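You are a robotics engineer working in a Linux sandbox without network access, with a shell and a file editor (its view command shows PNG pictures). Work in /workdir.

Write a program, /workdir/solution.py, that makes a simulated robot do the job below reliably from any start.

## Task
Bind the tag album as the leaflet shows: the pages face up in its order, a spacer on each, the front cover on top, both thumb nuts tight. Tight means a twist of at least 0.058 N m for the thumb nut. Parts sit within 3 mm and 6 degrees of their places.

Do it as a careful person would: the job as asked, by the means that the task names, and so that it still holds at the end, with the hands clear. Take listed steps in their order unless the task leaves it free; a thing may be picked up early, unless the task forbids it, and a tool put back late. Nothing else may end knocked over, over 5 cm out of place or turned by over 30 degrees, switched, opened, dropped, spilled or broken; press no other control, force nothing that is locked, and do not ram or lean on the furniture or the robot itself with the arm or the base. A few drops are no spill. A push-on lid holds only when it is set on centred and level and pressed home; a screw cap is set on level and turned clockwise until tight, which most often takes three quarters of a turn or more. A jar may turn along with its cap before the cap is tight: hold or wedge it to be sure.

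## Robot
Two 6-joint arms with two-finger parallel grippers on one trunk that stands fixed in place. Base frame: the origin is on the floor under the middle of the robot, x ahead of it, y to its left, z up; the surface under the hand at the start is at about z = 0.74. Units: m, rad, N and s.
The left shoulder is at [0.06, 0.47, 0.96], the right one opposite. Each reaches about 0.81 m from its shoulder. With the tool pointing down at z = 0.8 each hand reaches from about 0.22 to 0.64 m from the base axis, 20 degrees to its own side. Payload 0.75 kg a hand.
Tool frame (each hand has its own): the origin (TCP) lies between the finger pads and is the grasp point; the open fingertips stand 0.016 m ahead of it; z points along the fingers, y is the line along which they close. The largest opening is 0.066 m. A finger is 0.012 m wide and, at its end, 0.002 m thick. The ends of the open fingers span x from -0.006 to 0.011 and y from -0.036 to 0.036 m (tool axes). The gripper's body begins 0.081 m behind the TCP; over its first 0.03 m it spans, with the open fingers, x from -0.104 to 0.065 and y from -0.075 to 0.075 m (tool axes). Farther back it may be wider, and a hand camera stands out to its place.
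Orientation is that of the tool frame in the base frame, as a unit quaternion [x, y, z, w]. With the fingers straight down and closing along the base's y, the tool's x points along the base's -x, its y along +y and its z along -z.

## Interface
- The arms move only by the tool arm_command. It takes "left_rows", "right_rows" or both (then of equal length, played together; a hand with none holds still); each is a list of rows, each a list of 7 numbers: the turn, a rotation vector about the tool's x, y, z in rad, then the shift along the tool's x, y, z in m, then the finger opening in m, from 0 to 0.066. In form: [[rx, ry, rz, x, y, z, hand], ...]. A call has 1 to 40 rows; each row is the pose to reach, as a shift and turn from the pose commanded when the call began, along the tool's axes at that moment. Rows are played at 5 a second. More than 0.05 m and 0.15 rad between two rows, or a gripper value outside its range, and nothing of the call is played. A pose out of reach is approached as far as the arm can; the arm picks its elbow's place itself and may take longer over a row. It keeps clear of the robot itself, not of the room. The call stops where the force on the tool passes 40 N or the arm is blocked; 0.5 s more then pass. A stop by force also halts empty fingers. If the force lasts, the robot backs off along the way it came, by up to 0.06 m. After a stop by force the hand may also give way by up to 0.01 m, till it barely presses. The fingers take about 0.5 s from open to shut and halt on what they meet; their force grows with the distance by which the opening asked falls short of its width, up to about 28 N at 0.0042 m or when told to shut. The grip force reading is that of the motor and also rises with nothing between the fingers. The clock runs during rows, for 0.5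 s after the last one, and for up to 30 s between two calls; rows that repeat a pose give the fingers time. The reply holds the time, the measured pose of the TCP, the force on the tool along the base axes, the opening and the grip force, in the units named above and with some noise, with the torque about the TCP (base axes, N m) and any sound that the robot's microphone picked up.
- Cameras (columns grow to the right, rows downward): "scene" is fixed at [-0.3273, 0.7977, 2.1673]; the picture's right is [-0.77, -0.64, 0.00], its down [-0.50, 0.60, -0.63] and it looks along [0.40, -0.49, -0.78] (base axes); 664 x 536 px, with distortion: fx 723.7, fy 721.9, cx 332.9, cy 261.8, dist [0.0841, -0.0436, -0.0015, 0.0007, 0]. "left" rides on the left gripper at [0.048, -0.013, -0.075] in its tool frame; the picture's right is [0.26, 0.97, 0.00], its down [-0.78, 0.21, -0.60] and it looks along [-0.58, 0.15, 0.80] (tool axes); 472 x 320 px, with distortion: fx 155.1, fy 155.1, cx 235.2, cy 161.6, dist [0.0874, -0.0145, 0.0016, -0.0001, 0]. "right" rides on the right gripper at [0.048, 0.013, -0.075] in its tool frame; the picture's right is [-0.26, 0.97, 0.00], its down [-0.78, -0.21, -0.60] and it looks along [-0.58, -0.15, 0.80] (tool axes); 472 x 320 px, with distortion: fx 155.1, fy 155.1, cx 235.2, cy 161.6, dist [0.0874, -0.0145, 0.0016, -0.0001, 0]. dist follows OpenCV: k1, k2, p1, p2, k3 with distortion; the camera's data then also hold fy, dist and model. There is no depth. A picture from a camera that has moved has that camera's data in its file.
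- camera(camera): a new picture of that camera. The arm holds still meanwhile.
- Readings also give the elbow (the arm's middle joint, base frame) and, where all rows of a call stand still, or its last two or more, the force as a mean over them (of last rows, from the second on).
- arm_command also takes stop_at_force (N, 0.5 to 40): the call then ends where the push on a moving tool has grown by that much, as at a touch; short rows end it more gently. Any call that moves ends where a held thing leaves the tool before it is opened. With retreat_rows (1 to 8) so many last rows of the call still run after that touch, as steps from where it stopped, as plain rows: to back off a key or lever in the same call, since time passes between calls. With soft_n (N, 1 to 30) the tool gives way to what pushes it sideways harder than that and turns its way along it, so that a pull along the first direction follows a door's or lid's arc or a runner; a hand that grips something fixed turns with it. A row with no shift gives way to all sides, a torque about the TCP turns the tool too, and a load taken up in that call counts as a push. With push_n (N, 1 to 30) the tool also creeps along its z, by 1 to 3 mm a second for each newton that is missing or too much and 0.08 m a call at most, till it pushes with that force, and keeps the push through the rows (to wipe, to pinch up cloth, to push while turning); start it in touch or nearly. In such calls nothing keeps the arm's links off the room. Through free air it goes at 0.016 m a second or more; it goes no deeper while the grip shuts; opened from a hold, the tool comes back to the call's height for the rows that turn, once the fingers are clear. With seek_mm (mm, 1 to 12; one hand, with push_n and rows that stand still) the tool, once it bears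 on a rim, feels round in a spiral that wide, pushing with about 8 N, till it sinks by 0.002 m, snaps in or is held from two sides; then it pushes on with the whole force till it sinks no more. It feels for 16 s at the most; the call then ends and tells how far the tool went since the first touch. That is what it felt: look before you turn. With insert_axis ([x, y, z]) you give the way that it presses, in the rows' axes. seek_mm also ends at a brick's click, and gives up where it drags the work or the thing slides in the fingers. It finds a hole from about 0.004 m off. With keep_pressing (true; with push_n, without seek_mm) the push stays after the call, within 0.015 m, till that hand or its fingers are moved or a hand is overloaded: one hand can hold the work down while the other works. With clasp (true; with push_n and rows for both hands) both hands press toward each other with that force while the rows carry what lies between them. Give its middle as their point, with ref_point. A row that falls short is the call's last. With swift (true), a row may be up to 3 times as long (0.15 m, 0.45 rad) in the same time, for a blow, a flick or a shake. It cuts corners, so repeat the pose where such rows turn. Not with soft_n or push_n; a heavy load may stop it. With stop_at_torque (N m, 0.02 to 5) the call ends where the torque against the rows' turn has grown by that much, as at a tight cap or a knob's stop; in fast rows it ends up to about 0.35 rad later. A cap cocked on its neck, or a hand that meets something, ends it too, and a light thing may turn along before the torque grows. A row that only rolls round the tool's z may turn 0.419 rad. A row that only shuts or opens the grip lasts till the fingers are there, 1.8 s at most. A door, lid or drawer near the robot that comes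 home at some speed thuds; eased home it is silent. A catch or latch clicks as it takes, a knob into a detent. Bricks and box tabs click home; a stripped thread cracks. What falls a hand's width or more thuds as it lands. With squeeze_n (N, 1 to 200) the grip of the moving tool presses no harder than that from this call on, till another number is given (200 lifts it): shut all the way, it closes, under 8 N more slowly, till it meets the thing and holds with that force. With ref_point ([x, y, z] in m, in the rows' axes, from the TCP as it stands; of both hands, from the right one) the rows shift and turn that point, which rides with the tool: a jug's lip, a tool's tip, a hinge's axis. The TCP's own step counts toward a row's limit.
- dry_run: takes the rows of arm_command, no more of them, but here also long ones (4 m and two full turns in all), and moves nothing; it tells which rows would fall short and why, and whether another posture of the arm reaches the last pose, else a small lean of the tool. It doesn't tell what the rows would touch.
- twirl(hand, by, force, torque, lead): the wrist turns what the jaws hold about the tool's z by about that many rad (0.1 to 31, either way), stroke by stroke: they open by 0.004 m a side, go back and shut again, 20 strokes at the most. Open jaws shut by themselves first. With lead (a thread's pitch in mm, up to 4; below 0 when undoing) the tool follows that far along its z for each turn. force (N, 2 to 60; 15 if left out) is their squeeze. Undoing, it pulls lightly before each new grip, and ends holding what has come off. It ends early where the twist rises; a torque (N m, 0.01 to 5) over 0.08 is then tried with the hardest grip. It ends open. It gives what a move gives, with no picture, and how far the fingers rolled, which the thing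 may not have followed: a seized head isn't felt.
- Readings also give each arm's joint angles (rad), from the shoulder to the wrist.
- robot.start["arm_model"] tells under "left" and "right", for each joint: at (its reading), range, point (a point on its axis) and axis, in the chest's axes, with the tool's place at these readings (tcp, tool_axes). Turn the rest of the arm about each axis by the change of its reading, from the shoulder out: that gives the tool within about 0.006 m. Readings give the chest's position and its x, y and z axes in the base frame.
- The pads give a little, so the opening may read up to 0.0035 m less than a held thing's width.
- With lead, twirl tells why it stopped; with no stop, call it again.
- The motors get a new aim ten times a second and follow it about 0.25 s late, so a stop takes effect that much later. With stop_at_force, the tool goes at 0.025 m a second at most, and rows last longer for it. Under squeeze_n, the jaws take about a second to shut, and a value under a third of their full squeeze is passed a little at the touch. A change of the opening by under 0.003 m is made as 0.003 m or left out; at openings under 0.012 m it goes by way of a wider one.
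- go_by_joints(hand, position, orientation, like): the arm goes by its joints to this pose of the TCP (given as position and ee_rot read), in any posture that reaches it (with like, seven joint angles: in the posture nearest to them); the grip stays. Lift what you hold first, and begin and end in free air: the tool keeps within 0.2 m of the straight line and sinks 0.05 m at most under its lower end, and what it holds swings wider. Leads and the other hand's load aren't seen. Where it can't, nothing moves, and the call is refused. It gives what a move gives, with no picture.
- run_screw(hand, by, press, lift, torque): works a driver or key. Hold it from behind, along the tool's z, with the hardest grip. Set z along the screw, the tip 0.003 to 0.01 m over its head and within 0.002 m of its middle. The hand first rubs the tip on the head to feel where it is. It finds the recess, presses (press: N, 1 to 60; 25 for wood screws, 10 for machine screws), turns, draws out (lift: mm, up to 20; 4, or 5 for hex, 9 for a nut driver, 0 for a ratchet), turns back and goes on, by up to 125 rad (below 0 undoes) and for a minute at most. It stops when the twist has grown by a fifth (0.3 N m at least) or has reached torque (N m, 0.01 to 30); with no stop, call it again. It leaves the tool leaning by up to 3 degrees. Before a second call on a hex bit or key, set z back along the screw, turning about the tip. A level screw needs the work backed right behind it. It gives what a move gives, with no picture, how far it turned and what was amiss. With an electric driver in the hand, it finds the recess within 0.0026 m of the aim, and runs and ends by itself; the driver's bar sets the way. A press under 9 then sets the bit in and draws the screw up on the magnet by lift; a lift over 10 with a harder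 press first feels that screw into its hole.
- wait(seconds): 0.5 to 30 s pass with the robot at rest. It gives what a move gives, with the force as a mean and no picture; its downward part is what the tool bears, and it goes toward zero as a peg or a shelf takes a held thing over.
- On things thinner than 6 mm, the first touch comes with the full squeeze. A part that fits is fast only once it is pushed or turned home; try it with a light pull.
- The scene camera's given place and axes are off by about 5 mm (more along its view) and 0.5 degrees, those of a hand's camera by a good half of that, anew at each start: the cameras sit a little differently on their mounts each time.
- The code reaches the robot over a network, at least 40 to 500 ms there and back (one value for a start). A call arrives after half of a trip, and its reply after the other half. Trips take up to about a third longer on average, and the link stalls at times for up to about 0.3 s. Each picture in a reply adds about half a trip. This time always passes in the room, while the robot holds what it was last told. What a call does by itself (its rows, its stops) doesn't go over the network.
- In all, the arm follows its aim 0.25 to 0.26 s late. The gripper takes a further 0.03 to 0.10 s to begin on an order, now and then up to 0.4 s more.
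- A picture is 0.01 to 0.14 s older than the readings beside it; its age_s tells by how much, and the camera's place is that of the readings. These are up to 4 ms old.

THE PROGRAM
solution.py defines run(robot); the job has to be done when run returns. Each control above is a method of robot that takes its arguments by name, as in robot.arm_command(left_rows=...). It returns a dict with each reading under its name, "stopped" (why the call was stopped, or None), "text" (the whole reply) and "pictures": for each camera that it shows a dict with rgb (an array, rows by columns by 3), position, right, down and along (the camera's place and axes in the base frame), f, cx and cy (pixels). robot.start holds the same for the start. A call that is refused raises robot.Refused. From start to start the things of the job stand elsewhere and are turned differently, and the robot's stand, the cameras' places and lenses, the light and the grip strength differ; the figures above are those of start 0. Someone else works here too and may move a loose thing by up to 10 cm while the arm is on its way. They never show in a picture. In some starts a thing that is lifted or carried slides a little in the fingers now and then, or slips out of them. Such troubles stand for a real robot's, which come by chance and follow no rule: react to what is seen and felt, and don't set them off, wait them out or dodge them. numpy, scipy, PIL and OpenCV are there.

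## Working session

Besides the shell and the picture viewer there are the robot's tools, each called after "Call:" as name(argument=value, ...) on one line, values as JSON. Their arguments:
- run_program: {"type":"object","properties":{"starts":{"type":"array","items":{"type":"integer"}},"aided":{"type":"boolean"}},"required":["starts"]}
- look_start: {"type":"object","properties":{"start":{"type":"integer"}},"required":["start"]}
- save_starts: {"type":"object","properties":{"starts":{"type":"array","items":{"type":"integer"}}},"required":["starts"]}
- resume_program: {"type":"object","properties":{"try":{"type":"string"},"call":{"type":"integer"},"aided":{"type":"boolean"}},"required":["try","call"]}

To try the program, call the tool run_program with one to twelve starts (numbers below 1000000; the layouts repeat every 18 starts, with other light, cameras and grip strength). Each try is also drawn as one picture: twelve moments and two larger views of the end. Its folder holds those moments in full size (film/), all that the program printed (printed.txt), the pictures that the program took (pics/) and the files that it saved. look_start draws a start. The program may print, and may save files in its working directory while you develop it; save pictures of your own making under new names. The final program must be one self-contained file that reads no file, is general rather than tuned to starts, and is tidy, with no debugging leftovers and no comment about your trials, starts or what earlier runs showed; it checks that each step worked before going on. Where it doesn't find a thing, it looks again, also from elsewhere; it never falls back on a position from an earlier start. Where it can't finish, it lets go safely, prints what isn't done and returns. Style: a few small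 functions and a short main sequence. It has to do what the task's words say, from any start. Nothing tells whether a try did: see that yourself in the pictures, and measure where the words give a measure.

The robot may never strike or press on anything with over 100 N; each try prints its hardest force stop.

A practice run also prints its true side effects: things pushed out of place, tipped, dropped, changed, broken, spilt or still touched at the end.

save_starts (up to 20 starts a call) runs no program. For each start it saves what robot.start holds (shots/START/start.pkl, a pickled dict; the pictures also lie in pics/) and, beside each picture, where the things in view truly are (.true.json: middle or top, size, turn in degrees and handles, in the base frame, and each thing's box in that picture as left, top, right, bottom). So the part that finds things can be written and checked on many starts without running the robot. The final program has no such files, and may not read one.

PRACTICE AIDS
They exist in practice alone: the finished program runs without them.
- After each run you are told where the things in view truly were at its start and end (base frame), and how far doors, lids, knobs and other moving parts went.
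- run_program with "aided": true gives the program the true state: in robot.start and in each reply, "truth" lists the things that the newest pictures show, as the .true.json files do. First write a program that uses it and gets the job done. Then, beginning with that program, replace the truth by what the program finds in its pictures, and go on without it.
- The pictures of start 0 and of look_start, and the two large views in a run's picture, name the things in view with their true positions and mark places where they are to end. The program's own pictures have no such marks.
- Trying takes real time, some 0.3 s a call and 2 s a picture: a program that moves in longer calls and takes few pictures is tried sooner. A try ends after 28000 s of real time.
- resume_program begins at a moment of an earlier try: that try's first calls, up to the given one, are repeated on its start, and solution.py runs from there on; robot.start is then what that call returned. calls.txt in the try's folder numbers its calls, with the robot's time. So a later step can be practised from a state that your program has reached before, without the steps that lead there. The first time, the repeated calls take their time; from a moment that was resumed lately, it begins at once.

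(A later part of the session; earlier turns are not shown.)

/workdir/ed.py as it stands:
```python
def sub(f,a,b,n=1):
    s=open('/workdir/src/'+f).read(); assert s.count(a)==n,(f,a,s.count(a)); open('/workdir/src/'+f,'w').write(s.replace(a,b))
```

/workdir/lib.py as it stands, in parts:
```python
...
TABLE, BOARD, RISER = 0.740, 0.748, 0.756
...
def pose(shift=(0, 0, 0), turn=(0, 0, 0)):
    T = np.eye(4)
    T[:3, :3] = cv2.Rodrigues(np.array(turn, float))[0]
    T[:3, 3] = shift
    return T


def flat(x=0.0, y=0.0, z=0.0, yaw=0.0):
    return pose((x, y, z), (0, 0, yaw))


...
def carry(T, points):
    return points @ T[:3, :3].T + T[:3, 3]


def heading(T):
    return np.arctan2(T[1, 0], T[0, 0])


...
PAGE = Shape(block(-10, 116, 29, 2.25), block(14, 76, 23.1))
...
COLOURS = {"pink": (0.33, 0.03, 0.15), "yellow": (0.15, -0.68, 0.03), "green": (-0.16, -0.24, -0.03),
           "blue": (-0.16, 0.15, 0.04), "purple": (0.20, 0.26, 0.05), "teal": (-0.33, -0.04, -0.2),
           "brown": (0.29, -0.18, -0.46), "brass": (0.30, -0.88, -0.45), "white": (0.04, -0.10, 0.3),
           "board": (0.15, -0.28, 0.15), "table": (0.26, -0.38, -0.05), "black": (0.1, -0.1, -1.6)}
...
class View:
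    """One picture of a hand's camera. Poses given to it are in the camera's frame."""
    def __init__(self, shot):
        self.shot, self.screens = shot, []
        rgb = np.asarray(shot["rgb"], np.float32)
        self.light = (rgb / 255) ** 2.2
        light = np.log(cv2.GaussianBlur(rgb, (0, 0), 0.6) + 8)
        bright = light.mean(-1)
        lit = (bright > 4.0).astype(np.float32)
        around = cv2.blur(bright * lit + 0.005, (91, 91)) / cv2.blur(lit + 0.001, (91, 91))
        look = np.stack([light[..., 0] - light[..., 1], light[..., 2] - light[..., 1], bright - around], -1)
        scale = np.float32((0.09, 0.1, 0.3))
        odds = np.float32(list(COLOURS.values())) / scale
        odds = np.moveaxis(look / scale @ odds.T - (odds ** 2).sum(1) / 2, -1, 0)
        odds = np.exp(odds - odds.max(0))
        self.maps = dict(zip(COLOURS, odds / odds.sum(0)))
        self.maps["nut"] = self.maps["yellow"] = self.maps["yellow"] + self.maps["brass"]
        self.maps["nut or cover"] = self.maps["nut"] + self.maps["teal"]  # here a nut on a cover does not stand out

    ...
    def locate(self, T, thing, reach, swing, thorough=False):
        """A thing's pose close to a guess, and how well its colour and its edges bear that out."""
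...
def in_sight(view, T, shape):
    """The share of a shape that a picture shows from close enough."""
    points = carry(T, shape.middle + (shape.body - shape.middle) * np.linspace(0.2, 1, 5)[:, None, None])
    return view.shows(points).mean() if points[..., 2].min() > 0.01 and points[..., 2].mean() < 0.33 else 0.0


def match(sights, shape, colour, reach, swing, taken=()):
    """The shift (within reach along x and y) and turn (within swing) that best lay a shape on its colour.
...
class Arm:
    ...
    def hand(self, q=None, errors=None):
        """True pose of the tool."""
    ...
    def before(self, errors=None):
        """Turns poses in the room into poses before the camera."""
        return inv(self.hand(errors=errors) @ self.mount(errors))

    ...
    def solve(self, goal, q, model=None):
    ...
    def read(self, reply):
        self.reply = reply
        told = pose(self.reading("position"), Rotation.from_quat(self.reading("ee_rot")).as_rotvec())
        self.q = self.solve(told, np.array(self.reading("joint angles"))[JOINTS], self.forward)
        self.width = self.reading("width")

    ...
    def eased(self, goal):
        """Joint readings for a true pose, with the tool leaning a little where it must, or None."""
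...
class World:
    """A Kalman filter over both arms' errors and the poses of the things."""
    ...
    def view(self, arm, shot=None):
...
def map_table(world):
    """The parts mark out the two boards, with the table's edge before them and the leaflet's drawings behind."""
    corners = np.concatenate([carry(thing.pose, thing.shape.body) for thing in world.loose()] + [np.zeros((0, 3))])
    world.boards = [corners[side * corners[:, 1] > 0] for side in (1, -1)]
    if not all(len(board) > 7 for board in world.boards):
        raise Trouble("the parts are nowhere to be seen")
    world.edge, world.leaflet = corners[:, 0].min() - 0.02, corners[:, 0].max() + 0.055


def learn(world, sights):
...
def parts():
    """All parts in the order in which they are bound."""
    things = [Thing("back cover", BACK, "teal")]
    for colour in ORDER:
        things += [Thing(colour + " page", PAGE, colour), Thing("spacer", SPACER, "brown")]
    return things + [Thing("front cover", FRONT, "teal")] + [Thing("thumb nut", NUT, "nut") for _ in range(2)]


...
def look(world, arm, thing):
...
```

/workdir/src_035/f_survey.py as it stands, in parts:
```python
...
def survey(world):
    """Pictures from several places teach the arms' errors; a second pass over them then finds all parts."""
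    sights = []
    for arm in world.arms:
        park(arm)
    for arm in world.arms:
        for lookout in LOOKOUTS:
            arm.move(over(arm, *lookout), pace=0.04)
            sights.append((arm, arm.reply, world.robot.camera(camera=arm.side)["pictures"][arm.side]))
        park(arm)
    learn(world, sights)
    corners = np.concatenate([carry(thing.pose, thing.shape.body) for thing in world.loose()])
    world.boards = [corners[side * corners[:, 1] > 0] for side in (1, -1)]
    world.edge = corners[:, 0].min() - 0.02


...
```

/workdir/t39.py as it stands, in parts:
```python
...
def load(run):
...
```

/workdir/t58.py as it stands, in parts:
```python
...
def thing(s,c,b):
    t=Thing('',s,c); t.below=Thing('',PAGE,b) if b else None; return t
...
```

View /workdir/runs/058_start600/film.png

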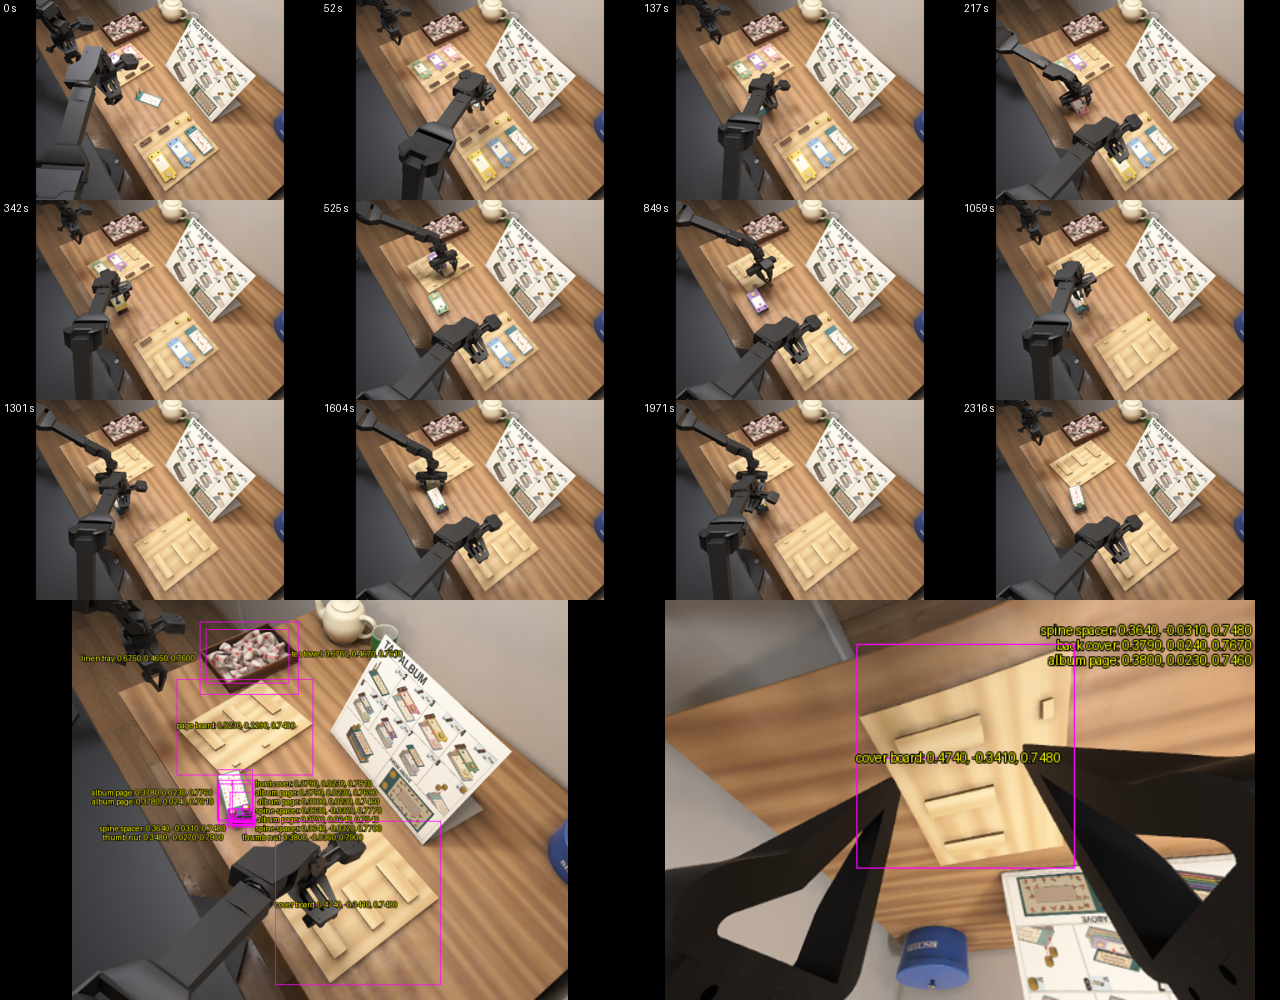

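View /workdir/runs/058_start608/film.png

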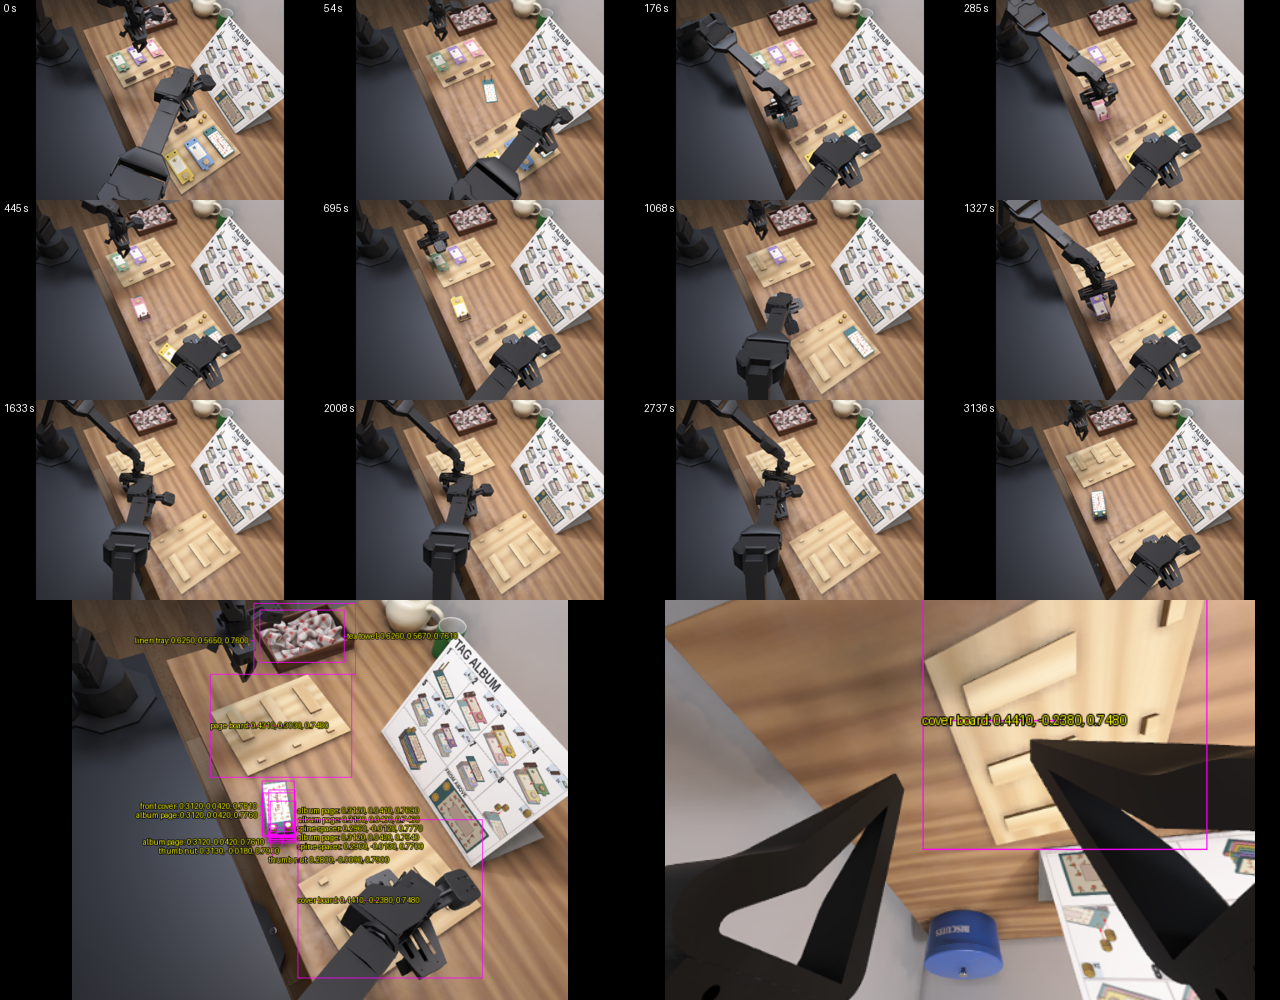

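```bash
cd /workdir && cat > t75.py <<'E'
import pickle,glob,numpy as np,sys
for run in sorted(glob.glob('runs/0[45]*/log.pkl')):
    if run[5:8]<'046': continue
    L=pickle.load(open(run,'rb'))
    last={'left':None,'right':None}; n=0
    for i,(name,k,r) in enumerate(L):
        if name!='arm_command': continue
        for s in last:
            if s+'_rows' in k:
                g=k[s+'_rows'][-1][6]; w=r[s+'_width']
                if 'squeeze_n' in k and g==0 and w>0.03: n+=1; last[s]=(i,w,np.round(r[s+'_position'],3),k['squeeze_n'],round(r[s+'_grasp_force'],1))
                elif g>0: last[s]=None
                elif last[s] and w<last[s][1]-0.01:
                    print(run[5:-8],s,'grip#',n,last[s],'lost at',i,np.round(r[s+'_position'],3),round(w,4),'rows',len(k[s+'_rows']),r['stopped'],[l for l in r['text'].split('\n') if 'ound' in l][:2]); last[s]=None
E
time python3 t75.py; ls runs | sed 's/_.*//' | uniq -c | tail -14 | tr '\n' ' '
```

```text
046_start217 left grip# 6 (303, 0.0573, array([0.316, 0.33 , 0.769]), 12, 9.3) lost at 306 [0.31  0.235 0.823] 0.0366 rows 30 stopped in row 11 (left hand): the held thing left the tool; the commanded pose is now the measured one []
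047_start225 right grip# 12 (608, 0.0573, array([ 0.498, -0.346,  0.768]), 12, 9.6) lost at 611 [ 0.457 -0.28   0.824] 0.031 rows 30 stopped in row 10 (right hand): the held thing left the tool; the commanded pose is now the measured one []
048_start302 left grip# 2 (74, 0.0576, array([0.525, 0.373, 0.767]), 12, 10.5) lost at 75 [0.528 0.373 0.819] 0.0268 rows 11 stopped in row 8 (left hand): the held thing left the tool; the commanded pose is now the measured one []
048_start304 left grip# 9 (428, 0.0575, array([0.471, 0.362, 0.768]), 12, 9.5) lost at 429 [0.47  0.362 0.825] 0.0374 rows 11 stopped in row 9 (left hand): the held thing left the tool; the commanded pose is now the measured one []
048_start306 right grip# 12 (550, 0.0572, array([ 0.574, -0.302,  0.768]), 12, 12.0) lost at 551 [ 0.575 -0.3    0.812] 0.0294 rows 11 stopped in row 7 (right hand): the held thing left the tool; the commanded pose is now the measured one []
056_start421 left grip# 1 (46, 0.0378, array([0.482, 0.091, 0.784]), 25, 22.3) lost at 47 [0.483 0.092 0.831] 0.0 rows 12 stopped in row 8 (left hand): the held thing left the tool; the commanded pose is now the measured one []
056_start421 left grip# 2 (65, 0.0378, array([0.485, 0.095, 0.784]), 25, 22.5) lost at 66 [0.486 0.095 0.843] 0.0 rows 11 stopped in row 11 (left hand): the held thing left the tool; the commanded pose is now the measured one []
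056_start421 right grip# 6 (200, 0.0574, array([ 0.326, -0.248,  0.769]), 12, 9.9) lost at 201 [ 0.327 -0.247  0.816] 0.0395 rows 11 stopped in row 7 (right hand): the held thing left the tool; the commanded pose is now the measured one []
056_start425 right grip# 4 (163, 0.0574, array([ 0.281, -0.295,  0.768]), 12, 9.9) lost at 166 [ 0.284 -0.21   0.822] 0.026 rows 27 stopped in row 8 (right hand): the held thing left the tool; the commanded pose is now the measured one []
057_start434 left grip# 1 (46, 0.038, array([0.435, 0.086, 0.789]), 25, 22.3) lost at 47 [0.436 0.084 0.842] 0.0 rows 11 stopped in row 8 (left hand): the held thing left the tool; the commanded pose is now the measured one []
057_start434 left grip# 3 (92, 0.0574, array([0.552, 0.345, 0.769]), 12, 10.0) lost at 93 [0.55  0.344 0.814] 0.029 rows 11 stopped in row 7 (left hand): the held thing left the tool; the commanded pose is now the measured one []
057_start437 right grip# 4 (171, 0.0574, array([ 0.375, -0.299,  0.769]), 12, 9.7) lost at 174 [ 0.373 -0.294  0.82 ] 0.0396 rows 30 stopped in row 3 (right hand): the held thing left the tool; the commanded pose is now the measured one []
057_start437 left grip# 11 (491, 0.0574, array([0.512, 0.336, 0.768]), 12, 9.9) lost at 494 [0.445 0.204 0.824] 0.029 rows 30 stopped in row 16 (left hand): the held thing left the tool; the commanded pose is now the measured one []
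      2 045      12 046      10 047      12 048       1 049       1 050       1 051       1 052       1 053       1 054       1 055      12 056      10 057      10 058 
real	0m13.950s
user	0m7.486s
sys	0m2.302s
```

Call:
save_starts(starts=[600,601,602,603,605,607,608,609])

```text
shots/600: start.pkl, pics/000_scene.true.json, pics/000_right.true.json, pics/000_left.true.json
shots/601: start.pkl, pics/000_scene.true.json, pics/000_right.true.json, pics/000_left.true.json
shots/602: start.pkl, pics/000_scene.true.json, pics/000_right.true.json, pics/000_left.true.json
shots/603: start.pkl, pics/000_scene.true.json, pics/000_right.true.json, pics/000_left.true.json
shots/605: start.pkl, pics/000_scene.true.json, pics/000_right.true.json, pics/000_left.true.json
shots/607: start.pkl, pics/000_scene.true.json, pics/000_right.true.json, pics/000_left.true.json
shots/608: start.pkl, pics/000_scene.true.json, pics/000_right.true.json, pics/000_left.true.json
shots/609: start.pkl, pics/000_scene.true.json, pics/000_right.true.json, pics/000_left.true.json
```

```bash
cd /workdir && cp -r src src_058 && ls src && cat src/a_*.py | sed -n 1,40p && grep -n "note(\|dbg\|probe" src/[b-g]*.py | head -40; cat build.py
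```

```text
a_geo.py
b_parts.py
c_view.py
d_arm.py
e_world.py
f_survey.py
g_grasp.py
h_bind.py
m_dbg.py
z_main.py
from contextlib import suppress
from itertools import chain, islice, product

import cv2
import numpy as np
from numpy.linalg import inv, norm
from scipy.linalg import expm
from scipy.ndimage import map_coordinates
from scipy.spatial import ConvexHull
from scipy.spatial.transform import Rotation

MM = 0.001
TABLE, BOARD, RISER = 0.740, 0.748, 0.756


# ---------------------------------------------------------------- geometry

def pose(shift=(0, 0, 0), turn=(0, 0, 0)):
    T = np.eye(4)
    T[:3, :3] = cv2.Rodrigues(np.array(turn, float))[0]
    T[:3, 3] = shift
    return T


def flat(x=0.0, y=0.0, z=0.0, yaw=0.0):
    return pose((x, y, z), (0, 0, yaw))


def up(height):
    return pose((0, 0, height))


def nudge(step):
    """The screw motion with these rates of shift and turn."""
    return expm(np.r_[np.c_[np.cross(np.eye(3), step[3:]), step[:3]], np.zeros((1, 4))])


def twist(T):
    return np.r_[T[:3, 3], Rotation.from_matrix(T[:3, :3]).as_rotvec()]

src/d_arm.py:174:            note('   glide', miss * 1e3)
src/e_world.py:135:        ok = self.see(arm, view, top, reach); dbg('top', self, view)
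src/e_world.py:140:                        [post(y, top.height) for y in self.bare], "brass", 0.4, reaches=(3, 2, 2)); dbg('posts', self, view)
src/f_survey.py:98:        note('find', thing.name, found, world.score)
src/g_grasp.py:110:    found = world.see(arm, view, thing); dbg(thing.name, world, view)
src/g_grasp.py:128:    note('in hand', thing.name, support, None if found is None else twist(inv(arm.gripped) @ found) * 1e3); dbg('held', None, view)
src/g_grasp.py:156:    note('take', thing.name, arm.side, twist(inv(thing.pose @ grasp) @ arm.hand()) * 1e3)
src/g_grasp.py:160:    note('width', arm.width * 1e3)
src/g_grasp.py:187:    note('set down', thing.name, arm.holding())
src/g_grasp.py:198:        note('plan', thing.name, arm.side, width, twist(grasp @ DOWN)[3:], spot is not None and twist(spot))
"""Builds final.py: the sources without the development hooks."""
import glob,re
s=''.join(open(f).read() for f in sorted(glob.glob('/workdir/src/[a-lz]_*.py')))
out=[]
for l in s.split('\n'):
    t=l.strip()
    if re.match(r'(note|dbg|probe)\(|self\.(last|score) = ',t): continue
    l=re.sub(r'; (dbg|note|probe)\(.*\)$','',l)
    out.append(l)
s='\n'.join(out)
s=s.replace('''        ok = self.see(arm, view, top, reach)
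        if not ok:''','''        if not self.see(arm, view, top, reach):''').replace('found, score, support = view.locate','found, _, support = view.locate')
assert not re.search(r'\b(note|dbg|probe)\(',s)
open('/workdir/final.py','w').write(s); compile(s,'final','exec'); print(len(s.split('\n')),'lines')
```

```bash
cd /workdir && cat src/m_dbg.py; cat > rp.py <<'E'
"""Offline replay helpers: pictures of a run with the readings that go with them."""
import glob,os,json,pickle,cv2,numpy as np
from numpy.linalg import inv
from scipy.spatial.transform import Rotation
class Fake:
    Refused=RuntimeError
    def __init__(s,start): s.start=start
def load(run,lib):
    """world, [(index, arm, reply, shot)], truth at start"""
    n=run.split('start')[-1]
    if os.path.exists(run+'/log.pkl'):
        L=pickle.load(open(run+'/log.pkl','rb')); W=lib.World(Fake(L[0][2]),lib.parts()); out=[]; last=L[0][2]; truth={}
        for i,(name,k,r) in enumerate(L):
            if 'left_position' in r: last=r
            if name=='camera': out.append((i,W.arms[k['camera']=='right'],last,r['pictures'][k['camera']]))
        return W,out
    start=pickle.load(open(f'shots/{n}/start.pkl','rb')); W=lib.World(Fake(start),lib.parts()); out=[]
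    for f in sorted(glob.glob(run+'/pics/*.json'),key=lambda f:int(os.path.basename(f).split('_')[0]))[3:]:
        i,side=os.path.basename(f)[:-5].split('_'); arm=W.arms[side=='right']
        shot=json.load(open(f)); shot['rgb']=cv2.imread(f[:-4]+'png')[...,::-1]
        T=lib.pose(shot['position'],Rotation.from_matrix(np.c_[shot['right'],shot['down'],shot['along']]).as_rotvec())@inv(arm.lens)
        q=arm.eased(T)
        if q is None: q=arm.q
        q=arm.solve(T,q,arm.forward)
        out.append((int(i),arm,{side+'_position':T[:3,3],side+'_ee_rot':Rotation.from_matrix(T[:3,:3]).as_quat(),side+'_joint angles':np.insert(q,2,0),side+'_width':0.0659},shot))
    return W,out
E
cat > t76.py <<'E'
import sys,importlib,glob,numpy as np,rp,time,cv2
cv2.setNumThreads(1)
lib=importlib.import_module(sys.argv[1])
for run in sys.argv[2:]:
    W,S=rp.load(run,lib); scores={}
    orig=W.search
    def search(views,thing,*a,**k):
        r=orig(views,thing,*a,**k); scores.setdefault(thing.name[:4],[]).append(f"{W.score:.2f}{'' if r else '!'}"); return r
    W.search=search
    try: lib.learn(W,[s[1:] for s in S[:14]])
    except lib.Trouble as t: print(t)
    print(run[5:],'MISSING' if any(t.pose is None for t in W.things) else '',' '.join(f"{k}:{min(v,key=lambda x:('!' not in x,x))}" for k,v in scores.items()),f'leaflet {W.leaflet:.3f}',flush=True)
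E
grep -n "self.score" src/*.py; cp lib.py lib_old.py; export OMP_NUM_THREADS=1 OPENBLAS_NUM_THREADS=1; (python3 t76.py lib_old runs/058_start60[0-4] > v/o1.txt &  python3 t76.py lib_old runs/058_start60[5-9] > v/o2.txt; wait); cat v/o1.txt v/o2.txt
```

```text
TRACE = []
def note(*a):
    f = lambda x: round(float(x), 2) if isinstance(x, (float, np.floating)) else np.round(x, 2 if np.abs(x).max() < 3.2 else 1).tolist() if isinstance(x, np.ndarray) else x
    TRACE.append(' '.join(str(f(x)) for x in a))
def dbg(tag, world, view):
    if world is not None:
        l = world.last
        note('  see', tag, np.array(world.score), l and l[0] and l[0][3], l and l[0] and twist(inv(l[1]) @ l[0][0]) * 1e3)
    FITS.append((tag, view.shot['rgb'], getattr(view, 'last', None), len(TRACE)))
FITS = []
def probe(arm, k, force):
    if k % 6 == 1 or force:
        T = arm.robot.camera(camera=arm.side).get('truth') or []
        T = [t for t in T if abs(t['centre'][1]) < 0.13 and t['centre'][2] > 0.765]; b = [t for t in T if 'cover' in t['name'] and 'board' not in t['name']]
        if b: note('   PROBE', k, 'alb', b[0]['centre'][:2], b[0]['yaw'], [(t['centre'], (t['yaw'] - b[0]['yaw']) % 360) for t in T if 'nut' in t['name']])
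src/e_world.py:119:        self.last = None; self.score = (share, 0)
src/e_world.py:123:        self.score = (share, score)
src/e_world.py:159:            self.score = score
058_start600  pink:0.66 yell:0.67 gree:0.63 blue:0.73 purp:0.66 back:0.70 spac:0.56 fron:1.10 thum:0.66 leaflet 0.699
058_start601  pink:0.50 yell:0.64 gree:0.59 blue:0.54 purp:0.76 back:0.63 spac:0.56 fron:1.03 thum:0.60 leaflet 0.644
058_start602  pink:0.47 yell:0.75 gree:0.60 blue:0.74 purp:0.90 back:0.84 spac:0.55 fron:1.05 thum:0.46 leaflet 0.669
058_start603  pink:0.74 yell:0.67 gree:0.69 blue:0.64 purp:0.70 back:0.81 spac:0.54 fron:1.00 thum:0.50 leaflet 0.588
058_start604 MISSING pink:0.28! yell:0.73 gree:0.75 blue:0.75 purp:0.76 back:0.80 spac:0.33! fron:0.48 thum:0.35! leaflet 0.670
058_start605  pink:0.61 yell:0.65 gree:0.62 blue:0.60 purp:0.62 back:0.87 spac:0.57 fron:1.08 thum:0.50 leaflet 0.583
058_start606  pink:0.76 yell:0.83 gree:0.72 blue:0.80 purp:0.82 back:0.85 spac:0.63 fron:1.08 thum:0.60 leaflet 0.661
058_start607  pink:0.70 yell:0.58 gree:0.71 blue:0.65 purp:0.72 back:0.61 spac:0.59 fron:0.97 thum:0.48 leaflet 0.613
058_start608  pink:0.38 yell:0.69 gree:0.61 blue:0.81 purp:0.79 back:0.88 spac:0.62 fron:1.15 thum:0.68 leaflet 0.635
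058_start609  pink:0.46 yell:0.75 gree:0.63 blue:0.74 purp:0.69 back:0.74 spac:0.53 fron:1.08 thum:0.58 leaflet 0.692
```

```bash
cd /workdir && python3 - <<'E'
from ed import sub
sub('c_view.py','''        scale = np.float32((0.09, 0.1, 0.3))
        odds = np.float32(list(COLOURS.values())) / scale
        odds = np.moveaxis(look / scale @ odds.T - (odds ** 2).sum(1) / 2, -1, 0)
        odds = np.exp(odds - odds.max(0))
''','''        red, blue, bright = look[:, None] - np.float32(list(COLOURS.values())).T[..., None, None]
        red -= np.clip(red, -0.15, 0) * ((rgb[..., 0] > 250) & (rgb[..., 1] < 250))  # where red is clipped, there is more
        odds = -((red / 0.09) ** 2 + (blue / 0.1) ** 2 + (bright / 0.3) ** 2) / 2
        odds = np.exp(odds - odds.max(0))
''')
sub('c_view.py','bright - around], -1)','bright - around])')
sub('f_survey.py','''    world.edge, world.leaflet = corners[:, 0].min() - 0.02, corners[:, 0].max() + 0.055''','''    world.edge = corners[:, 0].min() - 0.02
    world.leaflet = max(corners[:, 0].max(), world.edge + 0.275) + 0.055''')
E
sh mk.sh; export OMP_NUM_THREADS=1 OPENBLAS_NUM_THREADS=1; (python3 t76.py lib runs/058_start60[0-4] > v/o1.txt &  python3 t76.py lib runs/058_start60[5-9] > v/o2.txt; wait); cat v/o1.txt v/o2.txt; python3 - <<'E'
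import lib,lib_old,cv2,time,numpy as np
im=cv2.imread('runs/058_start604/pics/010_left.png')[...,::-1]
for l in (lib,lib_old):
    t=time.time()
    for _ in range(10): v=l.View(dict(rgb=im))
    print((time.time()-t)/10, v.maps['pink'].dtype)
rows=[]
for s in (604,608,602,609):
    im=cv2.imread(f'runs/058_start{s}/pics/'+sorted(__import__('os').listdir(f'runs/058_start{s}/pics'))[11])[...,::-1]
    rows.append(np.hstack([im]+[np.dstack([l.View(dict(rgb=im)).maps[c]*255 for c in ('pink','white','purple')]).astype(np.uint8) for l in (lib_old,lib)]))
cv2.imwrite('v/a.png',np.vstack(rows)[...,::-1])
E
```

```text
058_start600  pink:0.63 yell:0.67 gree:0.63 blue:0.73 purp:0.64 back:0.70 spac:0.56 fron:1.10 thum:0.66 leaflet 0.699
058_start601  pink:0.62 yell:0.64 gree:0.59 blue:0.54 purp:0.75 back:0.63 spac:0.56 fron:1.02 thum:0.60 leaflet 0.644
058_start602  pink:0.56 yell:0.72 gree:0.60 blue:0.74 purp:0.90 back:0.84 spac:0.55 fron:1.05 thum:0.45 leaflet 0.668
058_start603  pink:0.74 yell:0.67 gree:0.69 blue:0.64 purp:0.70 back:0.81 spac:0.54 fron:1.00 thum:0.50 leaflet 0.588
058_start604  pink:0.49 yell:0.72 gree:0.75 blue:0.75 purp:0.75 back:0.80 spac:0.59 fron:1.16 thum:0.57 leaflet 0.692
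058_start605  pink:0.60 yell:0.65 gree:0.62 blue:0.60 purp:0.62 back:0.85 spac:0.56 fron:1.08 thum:0.50 leaflet 0.582
058_start606  pink:0.76 yell:0.82 gree:0.72 blue:0.80 purp:0.82 back:0.85 spac:0.63 fron:1.08 thum:0.60 leaflet 0.661
058_start607  pink:0.68 yell:0.57 gree:0.71 blue:0.65 purp:0.72 back:0.61 spac:0.59 fron:0.96 thum:0.47 leaflet 0.613
058_start608  pink:0.55 yell:0.69 gree:0.60 blue:0.81 purp:0.78 back:0.88 spac:0.61 fron:1.15 thum:0.68 leaflet 0.634
058_start609  pink:0.59 yell:0.74 gree:0.63 blue:0.74 purp:0.68 back:0.74 spac:0.53 fron:1.08 thum:0.57 leaflet 0.692
0.013380646705627441 float32
0.023125076293945314 float32
```

View /workdir/v/a.png

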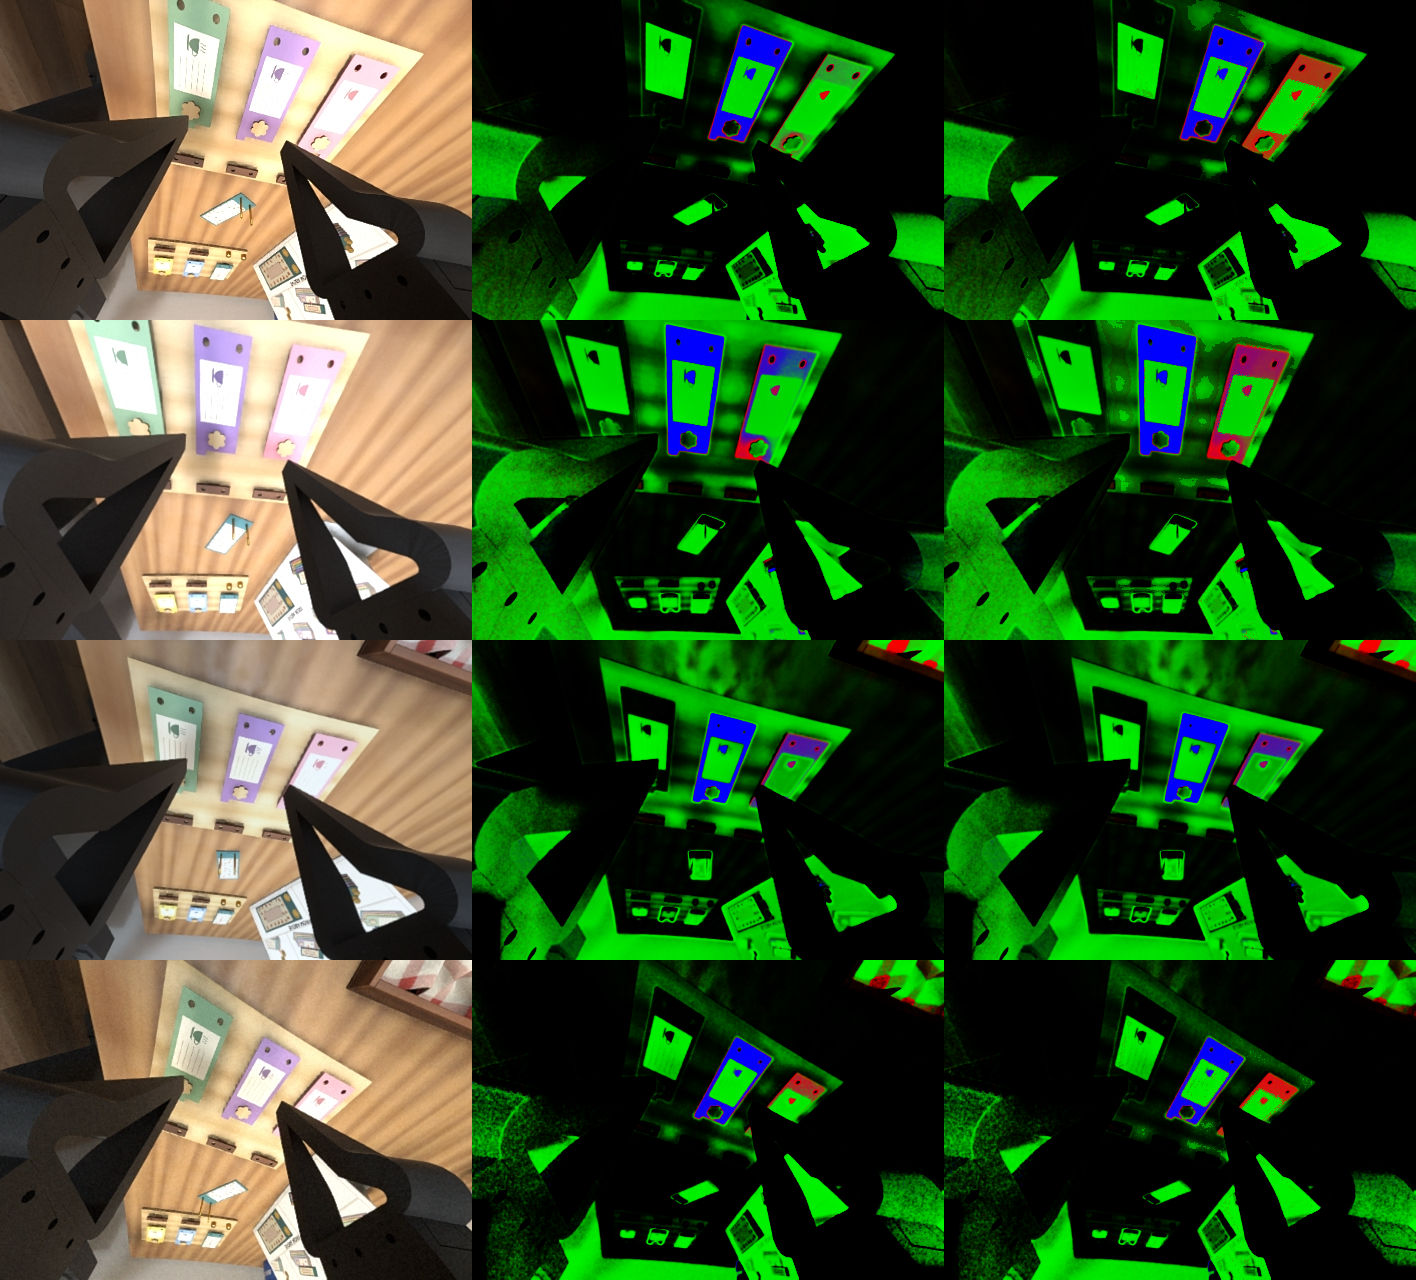

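```bash
cd /workdir && cp lib.py lib_n1.py; export OMP_NUM_THREADS=1 OPENBLAS_NUM_THREADS=1; time (python3 t76.py lib_n1 runs/046* runs/047* runs/057_start4[12]* > v/o1.txt &  python3 t76.py lib_n1 runs/048* runs/056* runs/057_start4[34]* > v/o2.txt; wait); cat v/o1.txt v/o2.txt | python3 -c "
import sys,re,numpy as np
D={}
for l in sys.stdin:
    if 'MISS' in l or '!' in l: print(l.strip())
    for k,v in re.findall(r'(\w+):([\d.]+)',l): D.setdefault(k,[]).append((float(v),l.split()[0][9:]))
for k,v in D.items(): print(k,len(v),np.median([x[0] for x in v]),sorted(v)[:5])
"
```

```text
Still running in the background as job /tmp/bash_jobs.1000/770ca2ad0559 (pid 13841).
```

```bash
cd /workdir && cat > t77.py <<'E'
import rp,lib,numpy as np,cv2
from lib import *
cv2.setNumThreads(1)
W,S=rp.load('runs/058_start606',lib)
learn(W,[s[1:] for s in S[:14]])
t=W.things[3]; FL=pose(PAGE.middle)@flat(yaw=np.pi)@pose(-PAGE.middle)
for i,arm,reply,shot in S:
    if not(179<=i<=189 or 203<=i<=236 or 254<=i<=265 or 277<=i<=302 or 326<=i<=340 or i>350): continue
    arm.read(reply); v=W.view(arm,shot); best=(-1,)
    for level in (TABLE,BOARD,RISER):
        st=flat(*arm.hand()[:2,3],level+PAGE.thick)@pose(-PAGE.middle)
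        sh,sc=match([(v,arm.before()@st)],PAGE,'yellow',0.22,np.pi)
        if sc>best[0]: best=(sc,st@sh)
    T=best[1]; out=[]
    for X in (T,T@FL):
        f,sc,su=v.locate(arm.before()@X,t,0.012,0.12,True); out.append((round(np.degrees(heading(X))),round(sc,2),round(su,2)))
    print(i,arm.side,np.round(carry(T,PAGE.middle),3),round(in_sight(v,arm.before()@T,PAGE),2),out,flush=True)
E
OMP_NUM_THREADS=1 python3 t77.py
```

```text
179 right [ 0.347 -0.266  0.758] 1.0 [(-92, 0.93, np.float64(0.98)), (88, 0.75, np.float64(0.79))]
181 right [ 0.346 -0.267  0.758] 1.0 [(-92, 0.95, np.float64(0.96)), (88, 0.76, np.float64(0.73))]
183 right [ 0.346 -0.266  0.758] 1.0 [(-92, 0.93, np.float64(0.96)), (88, 0.75, np.float64(0.72))]
189 right [ 0.346 -0.266  0.758] 1.0 [(-92, 0.93, np.float64(0.93)), (88, 0.77, np.float64(0.72))]
203 left [ 0.344 -0.161  0.742] 0.85 [(145, 0.77, np.float64(0.63)), (-35, 0.69, np.float64(0.71))]
205 left [0.342 0.371 0.75 ] 1.0 [(-95, 0.24, np.float64(0.97)), (85, 0.17, np.float64(0.71))]
208 left [0.441 0.363 0.75 ] 1.0 [(-95, 0.27, np.float64(0.96)), (85, 0.2, np.float64(0.68))]
210 left [0.442 0.375 0.75 ] 0.75 [(85, 0.25, np.float64(0.85)), (-95, 0.2, np.float64(0.97))]
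212 left [0.699 0.148 0.758] 0.55 [(-122, 0.19, np.float64(0.22)), (58, 0.17, np.float64(0.2))]
215 left [0.442 0.367 0.75 ] 0.0 [(-95, 0.27, np.float64(0.94)), (85, 0.22, np.float64(0.74))]
217 left [0.629 0.087 0.758] 0.0 [(159, 0.25, np.float64(0.48)), (-21, 0.22, np.float64(0.47))]
219 left [ 0.277 -0.107  0.75 ] 0.0 [(-46, 0.4, np.float64(0.27)), (134, 0.2, np.float64(0.32))]
223 right [ 0.342 -0.129  0.742] 0.85 [(141, 0.75, np.float64(0.88)), (-39, 0.64, np.float64(0.91))]
225 right [ 0.344 -0.152  0.758] 1.0 [(-37, 0.92, np.float64(0.92)), (143, 0.75, np.float64(0.77))]
227 right [ 0.343 -0.151  0.758] 1.0 [(-37, 0.87, np.float64(0.92)), (143, 0.73, np.float64(0.71))]
229 right [ 0.343 -0.15   0.758] 1.0 [(-37, 0.85, np.float64(0.97)), (143, 0.75, np.float64(0.71))]
236 right [ 0.343 -0.15   0.758] 1.0 [(-37, 0.81, np.float64(0.95)), (143, 0.73, np.float64(0.75))]
254 right [ 0.453 -0.044  0.742] 1.0 [(-155, 0.96, np.float64(0.96)), (25, 0.69, np.float64(0.72))]
256 right [ 0.453 -0.044  0.742] 1.0 [(-155, 0.94, np.float64(0.96)), (25, 0.67, np.float64(0.7))]
259 right [ 0.454 -0.044  0.742] 1.0 [(-155, 0.91, np.float64(0.95)), (25, 0.7, np.float64(0.69))]
265 right [ 0.454 -0.043  0.742] 1.0 [(-155, 0.89, np.float64(0.95)), (25, 0.67, np.float64(0.67))]
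277 left [0.409 0.003 0.742] 0.8 [(51, 0.58, np.float64(0.71)), (-129, 0.47, np.float64(0.73))]
279 left [0.45  0.068 0.742] 0.25 [(-118, 0.32, np.float64(0.68)), (62, 0.26, np.float64(0.64))]
281 left [0.441 0.363 0.75 ] 1.0 [(-95, 0.27, np.float64(0.98)), (85, 0.2, np.float64(0.67))]
283 left [0.442 0.375 0.75 ] 0.75 [(85, 0.25, np.float64(0.85)), (-95, 0.2, np.float64(0.97))]
286 left [ 0.401 -0.007  0.742] 0.8 [(55, 0.64, np.float64(0.67)), (-125, 0.57, np.float64(0.65))]
288 left [ 0.391 -0.012  0.742] 0.95 [(-129, 0.8, np.float64(0.9)), (51, 0.67, np.float64(0.74))]
290 left [ 0.394 -0.008  0.75 ] 0.95 [(-129, 0.87, np.float64(0.93)), (51, 0.72, np.float64(0.75))]
292 left [ 0.394 -0.008  0.75 ] 1.0 [(-129, 0.84, np.float64(0.85)), (51, 0.74, np.float64(0.79))]
294 left [ 0.395 -0.006  0.75 ] 1.0 [(-129, 0.82, np.float64(0.86)), (51, 0.76, np.float64(0.78))]
302 left [ 0.395 -0.008  0.742] 1.0 [(51, 0.73, np.float64(0.79)), (-129, 0.63, np.float64(0.83))]
326 right [ 0.435 -0.044  0.742] 1.0 [(-97, 0.99, np.float64(0.97)), (83, 0.69, np.float64(0.69))]
328 right [ 0.435 -0.042  0.742] 1.0 [(-97, 0.97, np.float64(0.96)), (83, 0.71, np.float64(0.67))]
330 right [ 0.434 -0.042  0.742] 1.0 [(-97, 0.96, np.float64(0.95)), (83, 0.72, np.float64(0.68))]
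340 right [ 0.434 -0.042  0.742] 1.0 [(-97, 0.96, np.float64(0.95)), (83, 0.7, np.float64(0.68))]
351 left [0.372 0.019 0.742] 0.9 [(-88, 0.77, np.float64(0.77)), (92, 0.7, np.float64(0.8))]
354 left [0.368 0.033 0.75 ] 0.9 [(95, 0.75, np.float64(0.73)), (-85, 0.73, np.float64(0.96))]
356 left [0.441 0.363 0.75 ] 1.0 [(-95, 0.27, np.float64(0.96)), (85, 0.19, np.float64(0.68))]
358 left [0.355 0.112 0.742] 0.8 [(-81, 0.33, np.float64(0.39)), (99, 0.24, np.float64(0.51))]
360 left [0.705 0.145 0.758] 0.6 [(-118, 0.2, np.float64(0.23)), (62, 0.18, np.float64(0.15))]
362 left [0.442 0.368 0.75 ] 1.0 [(-95, 0.26, np.float64(0.98)), (85, 0.22, np.float64(0.75))]
364 left [0.368 0.017 0.742] 0.85 [(-85, 0.77, np.float64(0.91)), (95, 0.63, np.float64(0.74))]
```

```bash
cat /tmp/bash_jobs.1000/770ca2ad0559/stdout /tmp/bash_jobs.1000/770ca2ad0559/stderr; cd /workdir; sed -n 72,125p src/f_survey.py; sed -n 105,210p src/g_grasp.py | grep -n "note\|dbg"
```

```text
048_start306  pink:0.52 yell:0.64 gree:0.33! blue:0.63 purp:0.46 back:0.74 spac:0.49 fron:1.00 thum:0.61 leaflet 0.670
pink 56 0.66 [(0.45, '414'), (0.52, '306'), (0.53, '227'), (0.53, '416'), (0.53, '429')]
yell 56 0.7 [(0.55, '304'), (0.58, '216'), (0.58, '421'), (0.59, '232'), (0.59, '414')]
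gree 56 0.625 [(0.33, '306'), (0.37, '216'), (0.38, '414'), (0.5, '223'), (0.51, '424')]
blue 56 0.695 [(0.45, '117'), (0.46, '421'), (0.51, '420'), (0.52, '233'), (0.54, '223')]
purp 56 0.695 [(0.46, '306'), (0.53, '434'), (0.54, '414'), (0.55, '117'), (0.55, '216')]
back 56 0.77 [(0.58, '231'), (0.61, '233'), (0.62, '420'), (0.62, '422'), (0.63, '229')]
spac 56 0.58 [(0.4, '231'), (0.47, '420'), (0.49, '226'), (0.49, '306'), (0.51, '220')]
fron 56 1.07 [(0.64, '233'), (0.72, '302'), (0.88, '421'), (0.92, '416'), (0.94, '229')]
thum 56 0.595 [(0.42, '229'), (0.42, '229'), (0.45, '429'), (0.46, '427'), (0.48, '220')]

real	11m19.726s
user	20m47.999s
sys	0m4.616s
    for arm, reply in zip(world.arms, now):
        arm.read(reply)


def find(world, thing):
    """Searches anew for a thing that is not where it was, from one lookout after another."""
    if thing is world.album:
        thing = world.top_leaf()
    last = thing.where()
    lookouts = [(arm, over(arm, *lookout)) for arm in world.arms for lookout in LOOKOUTS]
    if last is not None:
        middle = carry(last, thing.shape.middle)
        above = [flat(max(middle[0] - back, 0.26), middle[1], 0.91) @ DOWN for back in (0.04, 0.13)]
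        lookouts += [(arm, tool) for arm in world.arms for tool in above if arm.plan(tool, 0.2) is not None]
        lookouts.sort(key=lambda pair: norm(carry(pair[1], np.array([-0.04, 0, 0.16])) - middle))
    thing.base.pose = None
    lying = thing.base is world.album
    levels = [TABLE + BACK.thick + thing.height - thing.shape.thick] if lying else [TABLE, BOARD, RISER]
    for arm, lookout in lookouts:
        make_way(world, arm)
        arm.grip = OPEN
        arm.move(lookout, pace=0.04)
        view = world.view(arm)
        see_others(world, arm, view)
        if world.album.pose is not None:
            view.screen(carry(arm.before() @ world.album.pose, BOOK))
        found = world.search([(view, arm.before())], thing, levels, lookout[:2, 3], 0.22, doubt=LYING if lying else STRAYED)
        note('find', thing.name, found, world.score)
        if found and world.see(arm, view, thing):
            return
        thing.base.pose = None
    raise Trouble(f"the {thing.name} is nowhere to be seen")


def make_way(world, arm):
    """Parks the other arm and lifts this one clear of everything."""
    for other in world.arms:
        if other is not arm and norm(other.hand()[:3, 3] - over(other, *PARKED)[:3, 3]) > 0.03:
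            park(other)
    rise(arm, 0.84)


def see_others(world, arm, view, but=None):
    for thing in world.loose():
        if thing is not but:
            world.see(arm, view, thing, 0.005, 0.06, steady=True)


def parts():
    """All parts in the order in which they are bound."""
    things = [Thing("back cover", BACK, "teal")]
    for colour in ORDER:
        things += [Thing(colour + " page", PAGE, colour), Thing("spacer", SPACER, "brown")]
    return things + [Thing("front cover", FRONT, "teal")] + [Thing("thumb nut", NUT, "nut") for _ in range(2)]
6:    found = world.see(arm, view, thing); dbg(thing.name, world, view)
24:    note('in hand', thing.name, support, None if found is None else twist(inv(arm.gripped) @ found) * 1e3); dbg('held', None, view)
52:    note('take', thing.name, arm.side, twist(inv(thing.pose @ grasp) @ arm.hand()) * 1e3)
56:    note('width', arm.width * 1e3)
83:    note('set down', thing.name, arm.holding())
94:        note('plan', thing.name, arm.side, width, twist(grasp @ DOWN)[3:], spot is not None and twist(spot))
```

```bash
cd /workdir && python3 - <<'E'
import lib,cv2,numpy as np,os,glob
rows=[]
for r in ('048_start306','046_start216','056_start414','056_start421'):
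    fs=sorted(glob.glob(f'runs/{r}/pics/*_left.png'))[1:4]+sorted(glob.glob(f'runs/{r}/pics/*_right.png'))[1:4]
    row=[]
    for f in (fs[2],fs[5]):
        im=cv2.imread(f)[...,::-1]; v=lib.View(dict(rgb=im))
        row+=[im,np.dstack([v.maps[c]*255 for c in ('teal','green','white')]).astype(np.uint8)]
    rows.append(np.hstack(row))
cv2.imwrite('v/a.png',np.vstack(rows)[...,::-1])
E
```

```text
(no output)
```

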